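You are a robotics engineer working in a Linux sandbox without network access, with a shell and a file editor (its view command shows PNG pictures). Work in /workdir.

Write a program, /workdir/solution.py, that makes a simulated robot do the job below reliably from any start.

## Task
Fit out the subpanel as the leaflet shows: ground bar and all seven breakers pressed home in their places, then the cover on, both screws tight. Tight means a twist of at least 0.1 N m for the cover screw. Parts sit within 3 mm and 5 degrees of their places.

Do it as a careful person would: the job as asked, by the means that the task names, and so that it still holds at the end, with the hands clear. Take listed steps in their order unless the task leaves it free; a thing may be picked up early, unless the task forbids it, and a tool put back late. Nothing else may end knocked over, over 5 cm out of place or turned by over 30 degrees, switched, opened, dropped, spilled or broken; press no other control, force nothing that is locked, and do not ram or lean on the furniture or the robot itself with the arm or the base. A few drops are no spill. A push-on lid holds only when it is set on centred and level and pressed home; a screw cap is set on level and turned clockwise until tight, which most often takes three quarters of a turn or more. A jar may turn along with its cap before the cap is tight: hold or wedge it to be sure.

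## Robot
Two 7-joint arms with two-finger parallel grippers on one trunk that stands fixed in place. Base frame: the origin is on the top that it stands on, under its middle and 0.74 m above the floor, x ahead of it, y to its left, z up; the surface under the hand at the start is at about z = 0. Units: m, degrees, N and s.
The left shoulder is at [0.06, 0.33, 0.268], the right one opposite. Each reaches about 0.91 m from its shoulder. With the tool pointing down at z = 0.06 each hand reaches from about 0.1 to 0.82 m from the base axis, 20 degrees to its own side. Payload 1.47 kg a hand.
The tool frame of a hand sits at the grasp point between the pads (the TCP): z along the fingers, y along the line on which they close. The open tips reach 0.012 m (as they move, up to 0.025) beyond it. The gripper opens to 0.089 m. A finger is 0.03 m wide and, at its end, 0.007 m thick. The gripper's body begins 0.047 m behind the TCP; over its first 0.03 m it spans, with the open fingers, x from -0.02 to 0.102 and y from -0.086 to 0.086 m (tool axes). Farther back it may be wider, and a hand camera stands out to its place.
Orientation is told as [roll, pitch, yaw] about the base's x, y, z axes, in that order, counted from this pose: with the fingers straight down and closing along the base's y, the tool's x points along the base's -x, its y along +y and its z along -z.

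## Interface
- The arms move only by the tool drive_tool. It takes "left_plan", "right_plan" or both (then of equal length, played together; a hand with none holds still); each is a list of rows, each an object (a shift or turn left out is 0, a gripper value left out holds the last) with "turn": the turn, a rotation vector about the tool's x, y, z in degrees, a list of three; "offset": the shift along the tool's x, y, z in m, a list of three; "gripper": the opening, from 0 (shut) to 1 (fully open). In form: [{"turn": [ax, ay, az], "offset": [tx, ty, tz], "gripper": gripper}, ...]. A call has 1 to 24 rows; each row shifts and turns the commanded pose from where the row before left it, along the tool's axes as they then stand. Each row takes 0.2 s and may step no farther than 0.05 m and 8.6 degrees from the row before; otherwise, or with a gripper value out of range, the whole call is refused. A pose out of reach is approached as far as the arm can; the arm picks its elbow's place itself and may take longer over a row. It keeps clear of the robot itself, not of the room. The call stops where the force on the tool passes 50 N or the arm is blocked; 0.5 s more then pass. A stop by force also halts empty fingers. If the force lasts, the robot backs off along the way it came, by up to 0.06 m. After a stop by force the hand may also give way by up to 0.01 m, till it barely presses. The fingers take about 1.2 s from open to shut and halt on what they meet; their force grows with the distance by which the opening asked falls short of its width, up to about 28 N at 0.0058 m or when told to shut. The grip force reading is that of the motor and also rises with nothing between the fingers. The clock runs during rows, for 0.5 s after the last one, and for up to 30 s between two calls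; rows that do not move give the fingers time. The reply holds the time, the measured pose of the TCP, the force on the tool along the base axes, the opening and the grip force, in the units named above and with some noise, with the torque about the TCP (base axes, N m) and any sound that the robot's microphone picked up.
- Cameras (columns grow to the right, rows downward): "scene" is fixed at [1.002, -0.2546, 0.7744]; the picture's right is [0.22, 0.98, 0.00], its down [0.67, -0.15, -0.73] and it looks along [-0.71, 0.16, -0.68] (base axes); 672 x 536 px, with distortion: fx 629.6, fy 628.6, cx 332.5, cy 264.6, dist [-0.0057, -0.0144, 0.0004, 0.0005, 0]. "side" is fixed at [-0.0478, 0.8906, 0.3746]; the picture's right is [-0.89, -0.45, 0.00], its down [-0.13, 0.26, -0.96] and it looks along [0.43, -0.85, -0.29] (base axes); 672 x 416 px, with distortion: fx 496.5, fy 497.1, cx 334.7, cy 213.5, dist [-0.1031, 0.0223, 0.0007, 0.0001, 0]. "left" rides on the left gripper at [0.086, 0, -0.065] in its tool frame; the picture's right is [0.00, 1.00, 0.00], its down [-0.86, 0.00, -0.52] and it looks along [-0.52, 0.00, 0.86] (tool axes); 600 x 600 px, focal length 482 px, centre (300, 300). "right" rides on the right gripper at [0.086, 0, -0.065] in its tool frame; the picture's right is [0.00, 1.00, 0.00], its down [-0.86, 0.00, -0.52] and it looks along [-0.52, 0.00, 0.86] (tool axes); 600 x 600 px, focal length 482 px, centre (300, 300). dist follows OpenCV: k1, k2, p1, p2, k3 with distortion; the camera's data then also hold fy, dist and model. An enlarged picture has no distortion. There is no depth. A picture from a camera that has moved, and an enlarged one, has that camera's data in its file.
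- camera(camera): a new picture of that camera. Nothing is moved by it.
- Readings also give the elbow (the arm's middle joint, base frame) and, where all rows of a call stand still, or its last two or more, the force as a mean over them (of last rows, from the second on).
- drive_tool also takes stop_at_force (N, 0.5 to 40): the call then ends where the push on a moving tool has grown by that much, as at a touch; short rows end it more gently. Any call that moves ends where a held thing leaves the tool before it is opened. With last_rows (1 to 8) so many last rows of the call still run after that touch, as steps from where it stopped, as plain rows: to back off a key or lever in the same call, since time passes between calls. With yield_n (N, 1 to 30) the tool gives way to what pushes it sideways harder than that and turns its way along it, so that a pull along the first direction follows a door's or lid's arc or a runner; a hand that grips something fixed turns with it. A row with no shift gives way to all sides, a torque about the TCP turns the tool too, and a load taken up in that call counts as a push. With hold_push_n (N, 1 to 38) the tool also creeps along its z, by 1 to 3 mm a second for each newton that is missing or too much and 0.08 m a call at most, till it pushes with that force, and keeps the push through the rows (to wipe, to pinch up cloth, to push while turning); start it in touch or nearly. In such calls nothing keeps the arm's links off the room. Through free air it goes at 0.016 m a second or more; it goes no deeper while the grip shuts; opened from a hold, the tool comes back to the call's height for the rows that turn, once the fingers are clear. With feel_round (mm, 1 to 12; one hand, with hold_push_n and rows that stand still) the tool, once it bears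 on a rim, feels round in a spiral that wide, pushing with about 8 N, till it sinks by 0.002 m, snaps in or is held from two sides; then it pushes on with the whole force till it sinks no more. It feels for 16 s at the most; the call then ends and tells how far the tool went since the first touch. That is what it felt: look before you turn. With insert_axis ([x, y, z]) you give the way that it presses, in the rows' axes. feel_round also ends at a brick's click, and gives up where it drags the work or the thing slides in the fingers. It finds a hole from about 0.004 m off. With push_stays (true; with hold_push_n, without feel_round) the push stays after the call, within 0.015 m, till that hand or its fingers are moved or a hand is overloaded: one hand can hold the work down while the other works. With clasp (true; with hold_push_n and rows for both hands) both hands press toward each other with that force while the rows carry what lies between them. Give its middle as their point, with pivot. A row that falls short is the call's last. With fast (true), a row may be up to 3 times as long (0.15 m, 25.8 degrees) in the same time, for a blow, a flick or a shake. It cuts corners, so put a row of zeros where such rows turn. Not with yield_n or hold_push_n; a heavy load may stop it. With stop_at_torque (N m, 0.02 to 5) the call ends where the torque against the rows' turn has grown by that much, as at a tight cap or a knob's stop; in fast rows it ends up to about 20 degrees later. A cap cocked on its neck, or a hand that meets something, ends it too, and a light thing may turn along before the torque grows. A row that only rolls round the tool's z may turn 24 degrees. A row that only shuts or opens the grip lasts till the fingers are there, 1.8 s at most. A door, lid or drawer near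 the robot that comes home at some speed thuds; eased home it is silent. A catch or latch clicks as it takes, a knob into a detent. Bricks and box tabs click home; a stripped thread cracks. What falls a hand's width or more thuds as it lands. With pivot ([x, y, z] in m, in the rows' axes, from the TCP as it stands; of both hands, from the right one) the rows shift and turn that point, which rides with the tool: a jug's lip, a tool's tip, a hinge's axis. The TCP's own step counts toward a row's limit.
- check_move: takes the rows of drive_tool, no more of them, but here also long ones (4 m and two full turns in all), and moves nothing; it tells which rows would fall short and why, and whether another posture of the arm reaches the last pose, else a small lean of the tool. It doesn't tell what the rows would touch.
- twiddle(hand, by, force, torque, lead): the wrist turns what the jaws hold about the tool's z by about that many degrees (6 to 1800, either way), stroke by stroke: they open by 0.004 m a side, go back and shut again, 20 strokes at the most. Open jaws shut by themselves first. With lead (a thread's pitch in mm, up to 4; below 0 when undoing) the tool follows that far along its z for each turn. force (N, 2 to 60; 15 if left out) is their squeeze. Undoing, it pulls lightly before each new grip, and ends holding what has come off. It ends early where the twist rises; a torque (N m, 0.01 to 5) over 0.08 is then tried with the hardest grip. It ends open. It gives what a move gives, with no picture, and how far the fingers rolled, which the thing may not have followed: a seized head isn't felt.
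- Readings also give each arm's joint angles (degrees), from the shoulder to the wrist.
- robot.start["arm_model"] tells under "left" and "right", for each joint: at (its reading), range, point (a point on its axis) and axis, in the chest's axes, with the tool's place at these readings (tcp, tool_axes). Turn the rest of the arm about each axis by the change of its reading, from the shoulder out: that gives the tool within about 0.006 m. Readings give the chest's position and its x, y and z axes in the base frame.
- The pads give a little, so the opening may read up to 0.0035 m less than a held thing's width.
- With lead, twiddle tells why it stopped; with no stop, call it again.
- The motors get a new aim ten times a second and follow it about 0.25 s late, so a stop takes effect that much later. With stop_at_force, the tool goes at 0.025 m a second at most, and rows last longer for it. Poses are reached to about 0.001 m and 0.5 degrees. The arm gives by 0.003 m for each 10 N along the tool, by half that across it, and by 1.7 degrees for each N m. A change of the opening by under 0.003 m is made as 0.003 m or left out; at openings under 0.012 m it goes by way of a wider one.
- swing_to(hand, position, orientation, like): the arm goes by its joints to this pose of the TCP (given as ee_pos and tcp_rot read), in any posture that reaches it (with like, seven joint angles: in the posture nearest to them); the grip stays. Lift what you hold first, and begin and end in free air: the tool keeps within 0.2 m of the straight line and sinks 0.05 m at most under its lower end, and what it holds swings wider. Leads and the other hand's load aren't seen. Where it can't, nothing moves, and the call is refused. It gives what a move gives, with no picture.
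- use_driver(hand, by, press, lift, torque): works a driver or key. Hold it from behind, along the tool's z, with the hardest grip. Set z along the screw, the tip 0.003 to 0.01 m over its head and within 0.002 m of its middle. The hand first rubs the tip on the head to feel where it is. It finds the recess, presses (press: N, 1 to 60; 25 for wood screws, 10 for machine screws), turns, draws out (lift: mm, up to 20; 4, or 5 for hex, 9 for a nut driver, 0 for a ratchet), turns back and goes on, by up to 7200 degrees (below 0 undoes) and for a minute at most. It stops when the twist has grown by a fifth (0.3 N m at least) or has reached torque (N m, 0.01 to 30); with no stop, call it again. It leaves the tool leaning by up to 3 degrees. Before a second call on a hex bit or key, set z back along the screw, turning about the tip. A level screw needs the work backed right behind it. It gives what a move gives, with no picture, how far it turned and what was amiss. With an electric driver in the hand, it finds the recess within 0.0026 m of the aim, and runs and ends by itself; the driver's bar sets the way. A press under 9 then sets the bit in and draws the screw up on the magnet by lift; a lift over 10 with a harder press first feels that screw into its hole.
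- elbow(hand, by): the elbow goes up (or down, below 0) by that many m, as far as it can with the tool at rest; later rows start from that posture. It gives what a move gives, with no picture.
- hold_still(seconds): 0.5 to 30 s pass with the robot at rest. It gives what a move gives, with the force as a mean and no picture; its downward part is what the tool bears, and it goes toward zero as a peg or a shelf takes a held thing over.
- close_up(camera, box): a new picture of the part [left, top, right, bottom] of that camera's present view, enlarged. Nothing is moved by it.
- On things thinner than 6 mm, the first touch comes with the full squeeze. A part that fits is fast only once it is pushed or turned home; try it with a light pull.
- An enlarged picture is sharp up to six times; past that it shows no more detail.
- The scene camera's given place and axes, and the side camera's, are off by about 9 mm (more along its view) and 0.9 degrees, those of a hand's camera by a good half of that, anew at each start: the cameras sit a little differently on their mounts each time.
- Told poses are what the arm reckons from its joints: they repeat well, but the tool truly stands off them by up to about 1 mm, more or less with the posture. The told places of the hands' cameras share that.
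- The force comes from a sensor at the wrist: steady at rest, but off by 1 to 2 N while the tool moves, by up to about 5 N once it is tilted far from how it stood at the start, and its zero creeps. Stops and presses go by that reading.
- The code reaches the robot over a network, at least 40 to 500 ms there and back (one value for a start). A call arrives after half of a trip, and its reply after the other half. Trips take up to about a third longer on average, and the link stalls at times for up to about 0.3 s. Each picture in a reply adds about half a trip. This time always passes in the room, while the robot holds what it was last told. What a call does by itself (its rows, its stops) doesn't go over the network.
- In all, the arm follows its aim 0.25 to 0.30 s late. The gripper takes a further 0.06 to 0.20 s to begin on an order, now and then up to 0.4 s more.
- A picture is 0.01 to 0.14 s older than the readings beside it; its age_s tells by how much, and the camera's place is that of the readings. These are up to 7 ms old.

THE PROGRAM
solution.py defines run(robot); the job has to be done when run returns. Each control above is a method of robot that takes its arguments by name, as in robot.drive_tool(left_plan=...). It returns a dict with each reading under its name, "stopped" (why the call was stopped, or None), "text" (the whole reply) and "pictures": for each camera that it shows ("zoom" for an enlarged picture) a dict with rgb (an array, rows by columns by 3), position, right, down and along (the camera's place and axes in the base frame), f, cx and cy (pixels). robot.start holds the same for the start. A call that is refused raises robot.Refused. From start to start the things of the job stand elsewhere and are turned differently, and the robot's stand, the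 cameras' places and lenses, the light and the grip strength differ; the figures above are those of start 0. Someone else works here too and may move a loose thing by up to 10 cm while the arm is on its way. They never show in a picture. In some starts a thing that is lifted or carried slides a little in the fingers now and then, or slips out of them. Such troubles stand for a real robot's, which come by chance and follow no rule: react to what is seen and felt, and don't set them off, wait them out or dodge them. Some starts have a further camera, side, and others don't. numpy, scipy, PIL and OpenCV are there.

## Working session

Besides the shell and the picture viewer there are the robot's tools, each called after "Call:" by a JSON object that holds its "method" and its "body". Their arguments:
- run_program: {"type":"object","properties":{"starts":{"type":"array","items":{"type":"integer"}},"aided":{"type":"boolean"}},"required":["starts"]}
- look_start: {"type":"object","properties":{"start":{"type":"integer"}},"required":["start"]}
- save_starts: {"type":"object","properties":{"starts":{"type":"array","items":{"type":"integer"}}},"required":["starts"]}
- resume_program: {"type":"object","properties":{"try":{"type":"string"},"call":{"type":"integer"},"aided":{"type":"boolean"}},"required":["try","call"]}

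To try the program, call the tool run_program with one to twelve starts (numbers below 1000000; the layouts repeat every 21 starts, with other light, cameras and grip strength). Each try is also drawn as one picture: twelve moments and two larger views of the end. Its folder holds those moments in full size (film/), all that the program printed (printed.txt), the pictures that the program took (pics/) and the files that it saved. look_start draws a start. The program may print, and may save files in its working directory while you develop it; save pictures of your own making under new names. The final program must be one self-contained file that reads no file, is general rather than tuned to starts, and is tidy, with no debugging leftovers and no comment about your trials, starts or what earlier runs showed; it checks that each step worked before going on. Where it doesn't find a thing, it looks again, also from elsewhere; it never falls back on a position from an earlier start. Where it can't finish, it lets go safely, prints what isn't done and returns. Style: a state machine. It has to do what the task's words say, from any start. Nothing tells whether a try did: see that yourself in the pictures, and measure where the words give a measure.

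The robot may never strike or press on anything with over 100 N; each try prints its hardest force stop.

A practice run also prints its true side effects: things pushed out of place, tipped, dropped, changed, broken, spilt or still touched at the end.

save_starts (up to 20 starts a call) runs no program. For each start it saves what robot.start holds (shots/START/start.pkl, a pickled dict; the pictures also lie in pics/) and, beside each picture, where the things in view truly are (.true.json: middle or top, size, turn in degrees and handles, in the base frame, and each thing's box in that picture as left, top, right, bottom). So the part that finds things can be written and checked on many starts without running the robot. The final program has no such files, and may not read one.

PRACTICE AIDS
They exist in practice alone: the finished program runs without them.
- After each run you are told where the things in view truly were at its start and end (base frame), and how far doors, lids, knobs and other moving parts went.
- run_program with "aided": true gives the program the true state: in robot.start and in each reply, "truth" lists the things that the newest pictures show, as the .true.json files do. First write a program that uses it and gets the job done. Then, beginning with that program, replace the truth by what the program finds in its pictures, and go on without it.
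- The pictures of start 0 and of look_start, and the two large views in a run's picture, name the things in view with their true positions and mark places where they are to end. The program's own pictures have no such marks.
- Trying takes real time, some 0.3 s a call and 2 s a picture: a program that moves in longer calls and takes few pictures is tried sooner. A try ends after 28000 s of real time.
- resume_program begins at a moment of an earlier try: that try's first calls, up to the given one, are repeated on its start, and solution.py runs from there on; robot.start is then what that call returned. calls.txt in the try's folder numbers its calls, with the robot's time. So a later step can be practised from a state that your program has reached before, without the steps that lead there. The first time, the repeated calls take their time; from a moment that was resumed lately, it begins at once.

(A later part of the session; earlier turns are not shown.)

View /workdir/runs/034_start21/film.png

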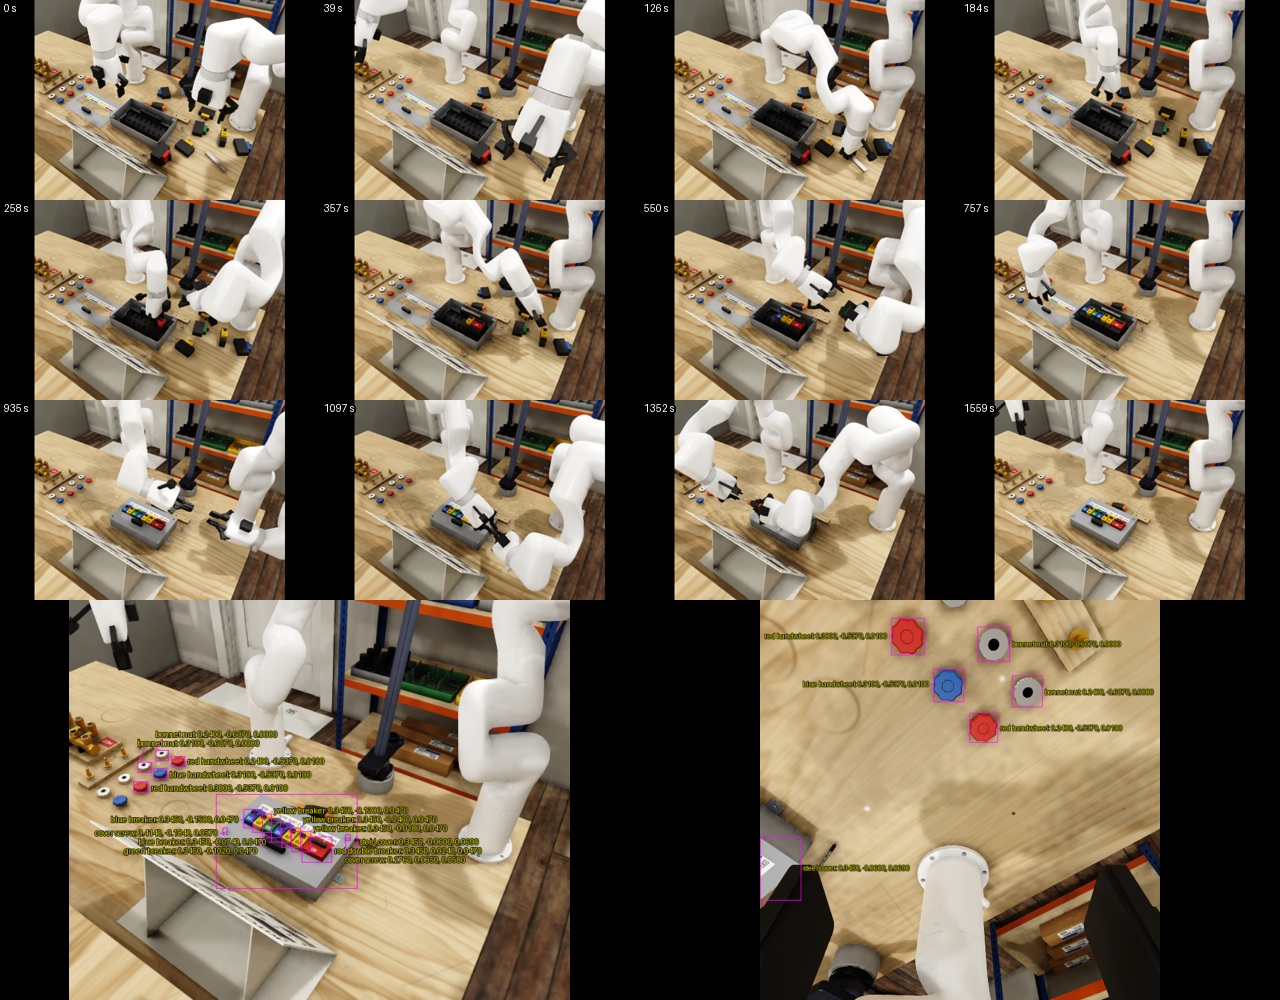

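```bash
cd /workdir; ls dev dev/src; wc -l dev/src/*.py
```

```text
dev:
__pycache__
b1.py
b2.py
b3.py
b4.py
ba.py
base.py
build.sh
c1.py
cr.py
d1.py
d2.py
d3.py
d4.py
d5.py
d6.py
data.py
dims.py
dr.pkl
e1.py
e10.py
e11.py
e12.py
e13.py
e14.py
e2.py
e3.py
e4.py
e5.py
e6.py
e7.py
e8.py
e9.py
ed.py
exp.py
fake.py
g1.py
g2.py
g3.py
g4.py
h1.py
h2.py
h3.py
lg.sh
lib.py
mont.py
mv.py
s1.py
s2.py
s3.py
s4.py
s5.py
s6.py
s7.py
s8.py
s9.py
sd.py
show.py
snap.py
src
src_bak_ctx10
src_bak_ctx7
src_bak_run029
st.py
state3.pkl
t_bar_cover.py
t_collect.py
t_finger.py
t_reach.py
t_screw_hand.py
t_track.py
tp.pkl
trace.py
tri.py
tv.py
v1.py
v10.py
v11.py
v2.py
v3.py
v4.py
v5.py
v6.py
v7.py
v8.py
v9.py
w1.py
w10.py
w11.py
w2.py
w3.py
w4.py
w5.py
w6.py
w7.py
w8.py
w9.py

dev/src:
10_geometry.py
20_shapes.py
30_arm.py
40_shot.py
41_thing.py
42_search.py
43_hunt.py
45_world.py
48_grasps.py
50_hand.py
55_mover.py
56_worker.py
58_plans.py
59_survey.py
60_job.py
   157 dev/src/10_geometry.py
   314 dev/src/20_shapes.py
   117 dev/src/30_arm.py
   220 dev/src/40_shot.py
    32 dev/src/41_thing.py
   211 dev/src/42_search.py
   269 dev/src/43_hunt.py
    69 dev/src/45_world.py
   159 dev/src/48_grasps.py
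   118 dev/src/50_hand.py
   174 dev/src/55_mover.py
   130 dev/src/56_worker.py
   151 dev/src/58_plans.py
    82 dev/src/59_survey.py
   586 dev/src/60_job.py
  2789 total
```

```bash
cd /workdir/dev/src; cat 60_job.py
```

```text
# ------------------------------------------------------------------------------------------------
# The job, as a state machine
# ------------------------------------------------------------------------------------------------

class Step(NamedTuple):
    kind: str
    goal: str
    action: str             # the state that does it, once the part is held above its seat
    seat: np.ndarray        # in the panel's frame
    clear: float = 0.018    # the height above the seat at which the part touches nothing yet
    yaws: tuple = (0,)      # the turns in which it fits
    entry: np.ndarray = np.eye(4)       # how it is offered to the seat, if not straight
    holds: Holds = None     # the grasps for this step, if not the part's usual ones


def slot(number):
    return shift(0, 0.098 - (number - 1) * SLOT_PITCH, 0.012)


PIN_HEIGHT, BAR_LEAN, SCREW_LENGTH = 0.008, 16, 0.02
ANY_YAW = tuple(range(0, 360, 45))
SCREWS = list(zip(("near", "far"), BOSSES))
STEPS = [Step("bar", "ground bar on its holder", "seat_bar", shift(-0.062, 0, 0.030), 0.01, (0, 180),
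              shift(z=PIN_HEIGHT) @ turn("y", BAR_LEAN)),
         Step("red", "red breaker in slots 1 and 2", "seat_breaker", slot(1.5)),
         *(Step(colour, f"{colour} breaker in slot {number}", "seat_breaker", slot(number))
           for number, colour in enumerate(("yellow", "yellow", "blue", "green", "yellow", "blue"), 3)),
         Step("cover", "cover on the box", "seat_cover", shift(z=RIM_HEIGHT), 0.03),
         *(Step("screw", f"{which} screw in its hole", "seat_screw", shift(*at, 0.04), 0.028, ANY_YAW) for which, at in SCREWS),
         *(Step("driver", f"{which} screw tight", "tighten", shift(*at, 0.064), 0.018, ANY_YAW) for which, at in SCREWS)]

ASIDE = [(0, 0), (0, 0), (0.8, 0), (-0.8, 0), (0, 0.8), (0, -0.8), (1.6, 0), (-1.6, 0),
         (1, 1), (-1, -1), (1, -1), (-1, 1), (2.4, 0), (-2.4, 0)]      # mm along the tool's x and y
HOLES = np.c_[BOSSES, (0, 0)]
WHOLE_BENCH = np.array([(0.1, -0.75), (0.62, 0.75)])
CLOSE_LOOKS = {"cover": (0.38, None, 0.16), "screw": (0.2, 0.09, 0.03), "driver": (0.28, None, 0.16)}     # distance, span, reach
STANDING = spread(1.5, 1.5, 1, 0.15, 0.15, 0.3)


class Job:
    """Each state is a method that does one step, checks it and gives the next state.

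    find_panel -> survey -> calibrate -> choose
    choose -> inspect or (search ->) examine -> pick -> regrip ... -> carry -> seat_... -> check -> choose
    With the screwdriver: ... carry -> tighten -> choose, and at last ... carry -> put_back -> check_driver -> finish

    regrip may lead to set_down, and a check to press_home, shift_cover or examine.
    A Setback in any state leads to recover, and too many of them within one step to give_up.
    """

    def __init__(self, robot):
        self.link = Link(robot)
        self.hands = [Worker(self.link, "left"), Worker(self.link, "right")]
        self.world = World([hand.arm.shoulder for hand in self.hands])
        for hand, partner in zip(self.hands, self.hands[::-1]):
            hand.world, hand.partner = self.world, partner
        self.fitters = []           # the hands that reach the panel
        self.steps = list(STEPS)
        self.resume = self.find_panel
        self.setbacks = self.handovers = self.touch_ups = 0
        self.due = 0                # the count of snaps at which the present part is home
        self.overview = self.target = self.clutter = self.handling = self.seating = self.last_seen = None
        self.let_go_at = self.correction = None
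        self.misfit = np.eye(4)     # how the present part sits off its seat
        self.missed, self.mistaken = [], []     # grasps that were tried, and places where a part was thought to lie

    def run(self):
        state = self.find_panel
        while state:
            try:
                state = state()
            except Setback as setback:
                print(f"Setback: {setback}.")
                self.setbacks += 1
                state = self.recover if self.setbacks <= 14 else self.give_up

    @property
    def step(self):
        return self.steps[0]

    @property
    def holder(self):
        return next((hand for hand in self.hands if hand.load), None)

    def view(self, target, away, hands, **options):
        """Bring one of these hands' cameras to a view of the target, from farther off if need be."""
        hand = view_of(hands, target, away, **options)
        if not hand:
            raise Setback("there is no place to look from")
        return hand

    # ---- Getting to know the bench

    def find_panel(self):
        world, shots, shape = self.world, [], SHAPES["panel"]
        blockers = Solids(world.blockers())
        for y in (0.2, -0.15, 0.0, 0.45, -0.45):
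            hand = go_and_see([self.hands[y < 0]], (0.33 + 0.01 * (self.setbacks % 5), y, 0), 0.45)
            shots += [hand.look()] if hand else []
            for _, *middle, _ in match_outline(OUTLINES["panel"], shots, WHOLE_BENCH, blockers, 2) if hand else ():
                away = {hand: np.linalg.norm(middle - hand.arm.shoulder[:2]) for hand in self.hands}
                self.fitters = [hand for hand in self.hands if away[hand] < max(0.66, min(away.values()) + MM)]
                shot = self.view((*middle, 0), 0.42, self.fitters).look()
                for _, x, y, yaw in match_outline(OUTLINES["panel"], [shot], middle + np.array([[-0.06], [0.06]]), blockers, 1):
                    T, share = max((panel_as_seen(shape.resting("+z", x, y, yaw + way), shot, world.blockers())
                                    for way in (0, 180)), key=lambda found: found[1])
                    if share > 0.75:
                        world.panel, self.resume = Thing("panel", shape.settled(T)), self.survey
                        return self.survey
        raise Setback("the panel is not in sight")

    def survey(self):
        world = self.world
        self.overview = self.overview or Survey(world, self.fitters, world.panel.middle + (0.15, 0, 0))
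        behind = world.panel.middle[:2] + np.array([(0.09, -0.15), (0.32, 0.15)])
        while self.overview.extend():
            world.leaflet = None
            found = search("leaflet", self.overview.shots, behind, world.blockers())
            world.leaflet = found[0] if found else None
        if world.leaflet is None:
            self.overview = None
            raise Setback("the leaflet is not in sight")
        self.resume = self.calibrate
        return self.calibrate

    def calibrate(self):
        world, panels = self.world, []
        for hand in self.fitters:
            hand.mount = CAMERA_MOUNT.copy()
            shots = views_of_panel(hand)
            T, share = world.panel.T, 0.0
            for _ in range(3):
                if len(shots) >= 3 and share < 0.9:
                    T, share = calibrate(hand, T, shots, world.blockers(without=world.panel))
            if share < 0.8:
                raise Setback(f"the {hand.name} camera could not be set by the panel")
            panels.append(T)
        world.panel.T = between(panels[0], panels[-1], 0.5)
        for kind in ("cover", *BREAKERS, "bar", "block", "screw"):
            self.take_stock(kind, self.overview.shots, world.work_area())
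        self.resume = self.choose
        return self.choose

    def missing(self, kind):
        wanted = 1 if kind in ("block", "driver") else sum(step.kind == kind for step in self.steps)
        return wanted - len(self.world.all_of(kind))

    def take_stock(self, kind, shots, area):
        """Add the things of this kind that the pictures show, as far as some are missing."""
        if self.missing(kind) > 0:
            self.world.loose += search(kind, shots, area, self.world.blockers() + self.mistaken, self.missing(kind))

    def confirm(self, thing, shot):
        """Whether the picture shows the thing about as it lay. If so, its pose is brought up to date."""
        others = self.world.blockers(without=thing)
        T, share = best_fit(thing.shape, thing.shape.lookalikes(thing.T), [shot], others)
        if share < LEAST_SHARE.get(thing.kind, 0.6):
            return False
        thing.T = T
        thing.settle([shot], others)
        return True

    def look_about(self, shot):
        """Bring what is known of the target's surroundings up to date."""
        world, near = self.world, self.target.middle
        neighbours = [thing for thing in world.loose if thing is not self.target and thing.kind not in ("screw", "block")
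                      and np.linalg.norm(thing.middle - near) < 0.14]
        gone = [thing for thing in neighbours
                if shot.sees(apply(thing.T, corners_of(thing.shape.bounds)), Solids(world.blockers(without=thing))).mean() > 0.7
                and not self.confirm(thing, shot)]
        world.loose = [thing for thing in world.loose if thing not in gone]
        for thing in gone:
            self.take_stock(thing.kind, [shot], thing.middle[:2] + [[-0.14], [0.14]])
        self.clutter = clutter_near(near, shot, world.blockers())

    # ---- Getting hold of a part

    def choose(self):
        """Take a part that has just been lost, or one that lies in the way, or else the handiest."""
        if not self.steps:
            return self.finish
        kind = self.step.kind
        things = self.world.all_of(kind)
        self.handling = Handling(self.step, self.hands, self.fitters)
        if self.holder:
            return self.regrip
        if not things or (self.missing(kind) > 0 and self.last_seen is not None):
            return self.search
        things = [thing for thing in things if self.world.over_panel(thing.middle)] or things
        self.target = min(things, key=lambda thing: min((plan.cost for plan in self.pick_plans(thing, [])), default=np.inf))
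        return self.examine if self.setbacks or kind == "screw" else self.inspect

    def pick_plans(self, thing, clutter, makeshift=False):
        """The ways to pick the thing up; those like one that has failed come last."""
        grasps = makeshift_grasps(thing.kind) if makeshift else self.handling.holds.final + self.handling.holds.others
        plans = [plan for hand in self.fitters for plan in ways_to_pick(hand, thing, grasps, clutter, self.handling)]
        return [plan._replace(cost=plan.cost + 1.5 * sum(distance(T, thing.T @ plan.grasp.G) < 0.012
                                                         and angle_between(T, thing.T @ plan.grasp.G) < 12
                                                         for T in self.missed)) for plan in plans]

    def search(self):
        """Look over the bench piece by piece, beginning where the part was last seen."""
        world, kind = self.world, self.step.kind
        if kind == "driver" and self.last_seen is None:
            self.last_seen = orange_spot(self.overview.shots, world.work_area(), Solids(world.blockers()))
        places, self.last_seen = world.patches(self.last_seen), None
        for place in places:
            shots = views_round(self.fitters, place, 0.45 if kind == "cover" else 0.33)
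            thing = world.hunt(kind, shots, place, PATCH, more=self.mistaken).find() if shots else None
            found = [thing] if thing else search(kind, shots, place[:2] + [[-PATCH], [PATCH]],
                                                 world.blockers() + self.mistaken) if shots else []
            if found:
                self.target = found[0]
                world.loose.append(self.target)
                return self.examine
        self.mistaken = []
        raise Setback(f"no {NAMES.get(kind, kind)} is in sight")

    def inspect(self):
        """One close look at a part that lies on the bench."""
        shot = self.view(self.target.middle, 0.36 if self.target.kind == "cover" else 0.23, self.fitters).look()
        if not self.confirm(self.target, shot):
            return self.examine
        self.look_about(shot)
        return self.pick

    def examine(self):
        """Close looks from several sides at a part that is small, or that may lie in any way."""
        thing, world = self.target, self.world
        away, span, reach = CLOSE_LOOKS.get(thing.kind, (0.23, None, 0.1))
        shots = views_round(self.fitters, thing.middle, away, span)
        found = world.hunt(thing.kind, shots, thing.middle, reach, without=thing).find() if shots else None
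        if not found:
            world.loose.remove(thing)
            self.last_seen = thing.middle
            self.mistaken.append(thing.solid)
            raise Setback(f"the {thing.name} is not where it was seen")
        thing.T, thing.trust = found.T, found.trust
        state = thing.kind in ("bar", *BREAKERS) and self.verdict(world.panel.T @ self.step.seat, 0.014, 8)
        if state:
            world.loose.remove(thing)
            return state
        self.look_about(shots[-1].hand.look())
        return self.pick

    def pick(self):
        thing, world = self.target, self.world
        plans = self.pick_plans(thing, self.clutter)
        if all(plan.cost > 9 for plan in plans):
            plans += self.pick_plans(thing, self.clutter, makeshift=True)
        _, hand, grasp, posture, _ = cheapest(plans, f"pick up the {thing.name}")
        self.missed.append(thing.T @ grasp.G)
        hand.grip(grasp.opening)
        hand.travel(posture)
        shot = hand.look_at(thing)
        if thing.kind == "screw":
            T = world.hunt(thing.kind, [shot], thing.middle, 0.02, without=thing).polish(thing.T, FLAT)
        else:
            T, share = fit(thing.shape, thing.T, [shot], others=world.blockers(without=thing))
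            T = T if share > 0.45 else None
        if T is None or distance(T, thing.T) > 5 * MM or angle_between(T, thing.T) > 8:
            raise Setback(f"the {thing.name} does not lie as it did")
        thing.T = T
        hand.close_in(above(T @ grasp.G, HOVER), T @ grasp.G)
        hand.close_on(thing, grasp)
        world.loose.remove(thing)
        if thing.kind == "driver" and self.steps[-1].action != "put_back":
            holds = Holds(thing.shape, [grasp], self.handling.holds.others)
            self.steps.append(Step("driver", "screwdriver back in its place", "put_back", inverse(world.panel.T) @ T, holds=holds))
        self.last_seen, self.handovers, self.touch_ups, self.due = thing.middle, 0, 0, self.link.snaps + 1
        hand.way_out = raised(hand.tool, HOVER + 0.02)
        hand.back_out()
        return self.regrip

    def regrip(self):
        """Pass the part from hand to hand until it is held as it has to be fitted."""
        giver, taker = self.holder, self.holder.partner
        thing = giver.load
        if thing.kind != self.step.kind:
            return self.set_down
        if giver in self.fitters:
            if not giver.measure_grasp():
                return self.set_down
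            if self.handling.holds.is_final(giver.grasp) and ways_to_seat(giver, self.step, [giver.grasp]):
                return self.carry
        grasps, _ = self.handling.onward(giver, giver.grasp)
        if not grasps or self.handovers > 6:
            return self.set_down
        self.handovers += 1
        posture, plan = plan_meeting(giver, taker, grasps)
        grasp, planned = plan.grasp, giver.grasp.G
        taker.grip(grasp.opening)
        giver.travel(posture)
        taker.travel(plan.posture, meeting=True)
        if not [viewer for viewer in (giver, taker) if viewer in self.fitters and giver.measure_grasp(viewer)]:
            return self.set_down
        if angle_between(planned, giver.grasp.G) > 15 or not beside(giver.grasp, [grasp], 1 * MM):
            return self.regrip
        taker.close_in(giver.held @ grasp.G @ shift(z=-HOVER), giver.held @ grasp.G)
        taker.close_on(thing, grasp)
        taker.way_out, giver.way_out = None, giver.tool @ shift(z=-HOVER)
        giver.let_go()
        return self.regrip

    def set_down(self):
        """Lay the load down in the open, where it can be picked up in a better way."""
        hand = self.holder
        thing = hand.load
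        for target, posture in places_to_set_down(hand)[:6]:
            hand.travel(posture)
            place = apply(target @ inverse(hand.grasp.G), thing.shape.middle)
            litter = clutter_near(place, hand.look(), self.world.blockers() + [(hand.held, thing.shape.boxes)])
            if Solids([(np.eye(4), litter)]).gap_to_points(place) > thing.shape.radius + 0.025:
                hand.way_out = raised(target, HOVER + 0.02)
                hand.feel(raised(target, 4 * MM))
                hand.feel(raised(target, -1 * MM), 2.0, 1 * MM)
                self.world.loose.append(hand.let_go())
                thing.T, self.last_seen = thing.shape.settled(thing.T), place
                return self.choose
        raise Setback(f"there is no room to set the {thing.name} down")

    # ---- Fitting a part

    def panel_in(self, shots, thing):
        """The panel's pose as these pictures show it. Errors of arm and camera are then the same for the thing."""
        panel = self.world.panel
        return fit(panel.shape, panel.T, shots, STANDING, radii=NEAR, others=[thing.solid])[0]

    def aim(self):
        """Look at the load and at its seat. Gives the tool's pose that seats it."""
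        hand = self.seating.hand
        thing, shot = hand.load, hand.measure_grasp()
        if not shot or not self.handling.holds.is_final(hand.grasp):
            raise Setback(f"the {thing.name} has shifted in the {hand.name} hand")
        panel = self.world.panel.T if thing.kind == "cover" else self.panel_in([shot], thing)     # the cover hides it
        return panel @ self.seating.seat @ hand.grasp.G

    def carry(self):
        """Bring the part right above its seat."""
        hand, step = self.holder, self.step
        self.seating = cheapest(ways_to_seat(hand, step, [hand.grasp]), f"reach the place of the {hand.load.name}")
        hand.travel(self.seating.posture)
        target = self.aim()
        hand.close_in(raised(target, APPROACH), raised(target, step.clear))
        return getattr(self, step.action)

    def thread(self, target, start, end, force, slack):
        """Feel the part into its seat, from `start` to `end` (mm from the seat, in the panel's axes).

        After a touch it is offered a little aside, most of all along the camera's view, where its place is least sure.
        """
        hand = self.seating.hand
        for aside in ASIDE:
            over, down = (shift(*(self.world.panel.T[:3, :3] @ way + target[:3, :2] @ aside * (1, 1, 0)) * MM) @ target
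                          for way in (start, end))
            hand.adjust(over)
            if hand.feel(down, force, 1.5 * MM) < slack * MM:
                return
            if not hand.still_holds():
                break
        raise Setback(f"the {hand.load.name} does not go in")

    def release(self):
        """Let the part go at its seat. From here on, a setback leads to the check."""
        hand = self.seating.hand
        checks = {"cover": self.check_cover, "screw": self.check_screw, "driver": self.check_driver}
        self.resume = checks.get(self.step.kind, self.check)
        self.let_go_at, self.last_seen = hand.tool, hand.held[:3, 3]
        hand.let_go()
        return self.resume

    def seat_breaker(self):
        self.thread(self.aim(), (0, 0, 17), (0, 0, 0), 5.0, 4.5)
        self.seating.hand.press(self.due)
        return self.release()

    def seat_bar(self):
        """Thread it onto its pins, leaning away from the wall, and let it slide down."""
        hand, up = self.seating.hand, turn("y", BAR_LEAN / 2)[:3, 2]
        target = self.aim()
        self.thread(target, 3 * up, -4.5 * up, 5.0, 3)
        if angle_between(self.aim(), target) > 2:
            raise Setback("the ground bar has caught on a pin")
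        hand.grasp = hand.grasp._replace(play=4 * MM)
        return self.release()

    def seat_screw(self):
        """Stand it in its hole. How far it is from the camera is first felt on the cover beside the hole."""
        hand, target = self.seating.hand, self.aim()
        inward = self.world.panel.T[:3, 0] * -np.sign(self.step.seat[0, 3])
        touching = shift(*0.01 * inward) @ raised(target, SCREW_LENGTH)
        hand.adjust(raised(touching, 6 * MM), 1 * MM)
        hand.feel(raised(touching, -7 * MM), 3.0, 1 * MM)
        early = hand.tool[2, 3] - touching[2, 3]
        ray = hand.held[:3, 3] - (hand.tool @ hand.mount)[:3, 3]
        hand.adjust(raised(hand.tool, 2 * MM), 2 * MM)
        if abs(early) > 5.5 * MM:
            raise Setback("the screw is not held as it seems")
        self.resume = self.check_screw      # it may drop into the hole by itself
        self.thread(shift(*ray * early / ray[2]) @ target, (0, 0, 22), (0, 0, 9), 3.0, 5)
        return self.release()

    def seat_cover(self):
        target = self.aim()
        self.thread(target, (0, 0, 20), (0, 0, -1), 7.0, 4.5)
        self.seating.hand.steady(shift(z=self.seating.hand.tool[2, 3] - target[2, 3]) @ target, HOLES, 0.5 * MM)
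        return self.release()

    def check_cover(self):
        """See whether its holes lie over the bores. If they are a little off, it is shifted on the rim."""
        thing, world = self.target, self.world
        seat = world.panel.T @ self.step.seat
        holes = apply(seat, HOLES)
        hand = self.view(seat[:3, 3], 0.34, [self.seating.hand], wanted=holes)
        thing.T, share = fit(thing.shape, seat, [hand.look()], radii=(16, *WIDE), others=[world.panel.solid])
        if share < 0.5 or hole_error(thing.T, seat) > 4 * MM:
            return self.look_closer(seat)
        shots = [hand.look(hole, 0.05) for hole in holes]
        thing.T = fit(thing.shape, thing.T, shots, radii=NEAR)[0]
        seat = self.panel_in(shots, thing) @ self.step.seat
        if hole_error(thing.T, seat) > (0.8 + 0.1 * self.touch_ups) * MM:
            self.correction = seat @ inverse(thing.T)
            return self.shift_cover
        self.misfit = inverse(seat) @ thing.T
        return self.tick_off

    def shift_cover(self):
        """Take the cover by its knob just as it was let go, and move it over."""
        _, hand, grasp, posture, _ = self.seating
        self.touch_ups += 1
        hand.grip(grasp.opening)
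        hand.travel(posture)
        hand.close_in(raised(self.let_go_at, APPROACH), self.let_go_at)
        off = (inverse(self.let_go_at) @ hand.tool)[:3, 3] * (1, 0, 1)      # across the knob, the fingers centre it
        end = self.correction @ self.let_go_at @ shift(*off)
        hand.close_on(self.target, grasp)
        hand.adjust(end, 2 * MM)
        hand.steady(end, HOLES, 0.45 * MM)
        return self.release()

    def reach_down(self, place, yaws, height, what):
        """The best plan to point straight down at a place, from this height above it. Its `seat` is the tool's pose there."""
        targets, plans = np.array([place @ turn("z", yaw) @ DOWN for yaw in yaws]), []
        for hand in self.fitters:
            postures, costs = hand.postures(raised(targets, height), hand.room(floor=0), targets)
            plans += [Plan(cost + 0.3 * q[6] ** 2, hand, None, q, target) for cost, target, q in zip(costs, targets, postures)]
        return cheapest(plans, what)

    def press_home(self):
        """Press a part that lies on its seat with the shut fingers, clear of wall and toggle."""
        top = self.world.panel.T @ self.step.seat @ (shift(0.006, 0, 0.0175) if self.step.kind == "bar" else shift(0.014, 0, 0.060))
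        self.resume, self.touch_ups = self.check, self.touch_ups + 1
        self.seating = self.reach_down(raised(top, tip_reach(0)), (0, 180), APPROACH, f"press the {self.target.name} home")
        _, hand, _, posture, target = self.seating
        hand.grip(0)
        hand.travel(posture)
        hand.close_in(raised(target, APPROACH), raised(target, 0.02))
        hand.feel(raised(target, -1 * MM), 4.0, 1.5 * MM)
        hand.press(self.due)
        hand.back_out()
        return self.check

    def check(self):
        """Look whether the part sits where it should."""
        hand, thing, step, world = self.seating.hand, self.target, self.step, self.world
        thing.T = world.panel.T @ step.seat
        hand.grip(0.05)
        if step.kind == "bar":
            self.view(thing.middle, 0.22, [hand])
        shot = hand.look()
        panel = self.panel_in([shot], thing)
        seat = panel @ step.seat
        others = [(panel, world.panel.shape.boxes)]
        thing.T, share = fit(thing.shape, seat, [shot], spread(3, 3, 2, 2, 2, 3), others=others)
        seen = share + 0.3 * thing.shape.evidence(shot, thing.T, others) > 0.65
        return (seen and self.verdict(seat, 3 * MM, 4)) or self.look_closer(seat)

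    def verdict(self, seat, height, angle):
        """The next state for a part that lies on its seat, within this height and angle. None if it doesn't."""
        thing, step = self.target, self.step
        off = min((inverse(seat @ turn("z", yaw)) @ thing.T for yaw in step.yaws), key=lambda T: angle_between(T, np.eye(4)))
        *aside, high = apply(off, thing.shape.middle) - thing.shape.middle
        if np.hypot(*aside) > 3 * MM or high > height or angle_between(off, np.eye(4)) > angle:
            return None
        if high < 2.5 * MM and (self.link.snaps >= self.due or self.touch_ups >= 2):
            return self.tick_off
        return self.press_home if self.touch_ups < 2 else None

    def look_closer(self, expected):
        """The part is not seen on its seat, so it counts as loose again."""
        self.target.T, self.resume = expected, self.choose
        self.world.loose.append(self.target)
        raise Setback(f"the pictures don't show the {self.step.goal}")

    def height_of_screw(self, step):
        screw = Thing("screw", raised(self.world.panel.T @ step.seat, 3 * MM))
        shots = views_round(self.fitters, apply(screw.T, (0, 0, SCREW_LENGTH)), 0.2, 0.09)
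        if not shots:
            raise Setback("there is no place to look from")
        return screw_height(shots, [(self.panel_in([shot], screw), self.world.panel.shape.boxes) for shot in shots], step.seat)

    def check_screw(self):
        if self.height_of_screw(self.step) is None:
            self.resume = self.choose
            raise Setback(f"the pictures don't show the {self.step.goal}")
        return self.tick_off

    def tick_off(self):
        step, panel = self.steps.pop(0), self.world.panel
        if step.kind not in ("screw", "driver"):
            panel.shape = panel.shape.joined(self.target.shape, step.seat @ self.misfit)
        print(f"Done: {step.goal}.")
        self.resume, self.setbacks, self.missed, self.mistaken, self.last_seen = self.choose, 0, [], [], None
        self.due, self.touch_ups, self.handovers, self.misfit = self.link.snaps + 1, 0, 0, np.eye(4)
        return self.choose

    # ---- Working with the screwdriver

    def tighten(self):
        """Set the tip over the screw's head, and drive until the twist shows it tight."""
        hand, target = self.seating.hand, self.aim()
        hand.adjust(raised(target, 0.012))
        for _ in range(6):
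            reply = hand.link.call("use_driver", hand=hand.name, by=3600, press=10, lift=4, torque=0.25)
            if reply["stopped"]:
                break
        hand.back_out()
        return self.tick_off

    def put_back(self):
        hand, target = self.seating.hand, self.aim()
        hand.adjust(raised(target, 8 * MM), 1 * MM)
        if hand.feel(raised(target, -1 * MM), 2.5, 1 * MM) > 7 * MM:
            raise Setback("something lies in the screwdriver's place")
        return self.release()

    def check_driver(self):
        thing = self.target
        thing.T = self.world.panel.T @ self.step.seat
        if not self.confirm(thing, self.view(thing.middle, 0.28, self.fitters).look()):
            return self.look_closer(thing.T)
        self.world.loose.append(thing)
        return self.tick_off

    # ---- Ending, and what to do after a setback

    def finish(self):
        for hand in self.hands:
            hand.park()
        print("The subpanel is fitted out.")

    def recover(self):
        """Get the hands out of close quarters, and find out what they still hold."""
        for hand in self.hands:
            if hand.load and not hand.still_holds():
                self.last_seen = hand.held[:3, 3]
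                hand.load = hand.grasp = None
        if all(hand.load for hand in self.hands):
            next(hand for hand in self.hands if hand.way_out is not None).let_go()
        for hand in self.hands:
            hand.back_out()
        return self.regrip if self.holder else self.resume

    def give_up(self):
        """Put down what is still held, clear the hands and tell what is left to do."""
        with contextlib.suppress(Setback):
            self.recover()
            if self.holder:
                self.set_down()
        for hand in self.hands:
            with contextlib.suppress(Setback):
                if hand.load:
                    hand.way_out = hand.tool
                    hand.feel(raised(hand.tool, -hand.tool[2, 3]), 3.0)
                    hand.let_go()
                hand.park()
        for step in self.steps:
            print(f"Not done: {step.goal}.")


def hole_error(T, seat):
    return np.abs(apply(inverse(seat) @ T, HOLES) - HOLES)[:, :2].max()


def run(robot):
    Job(robot).run()
```

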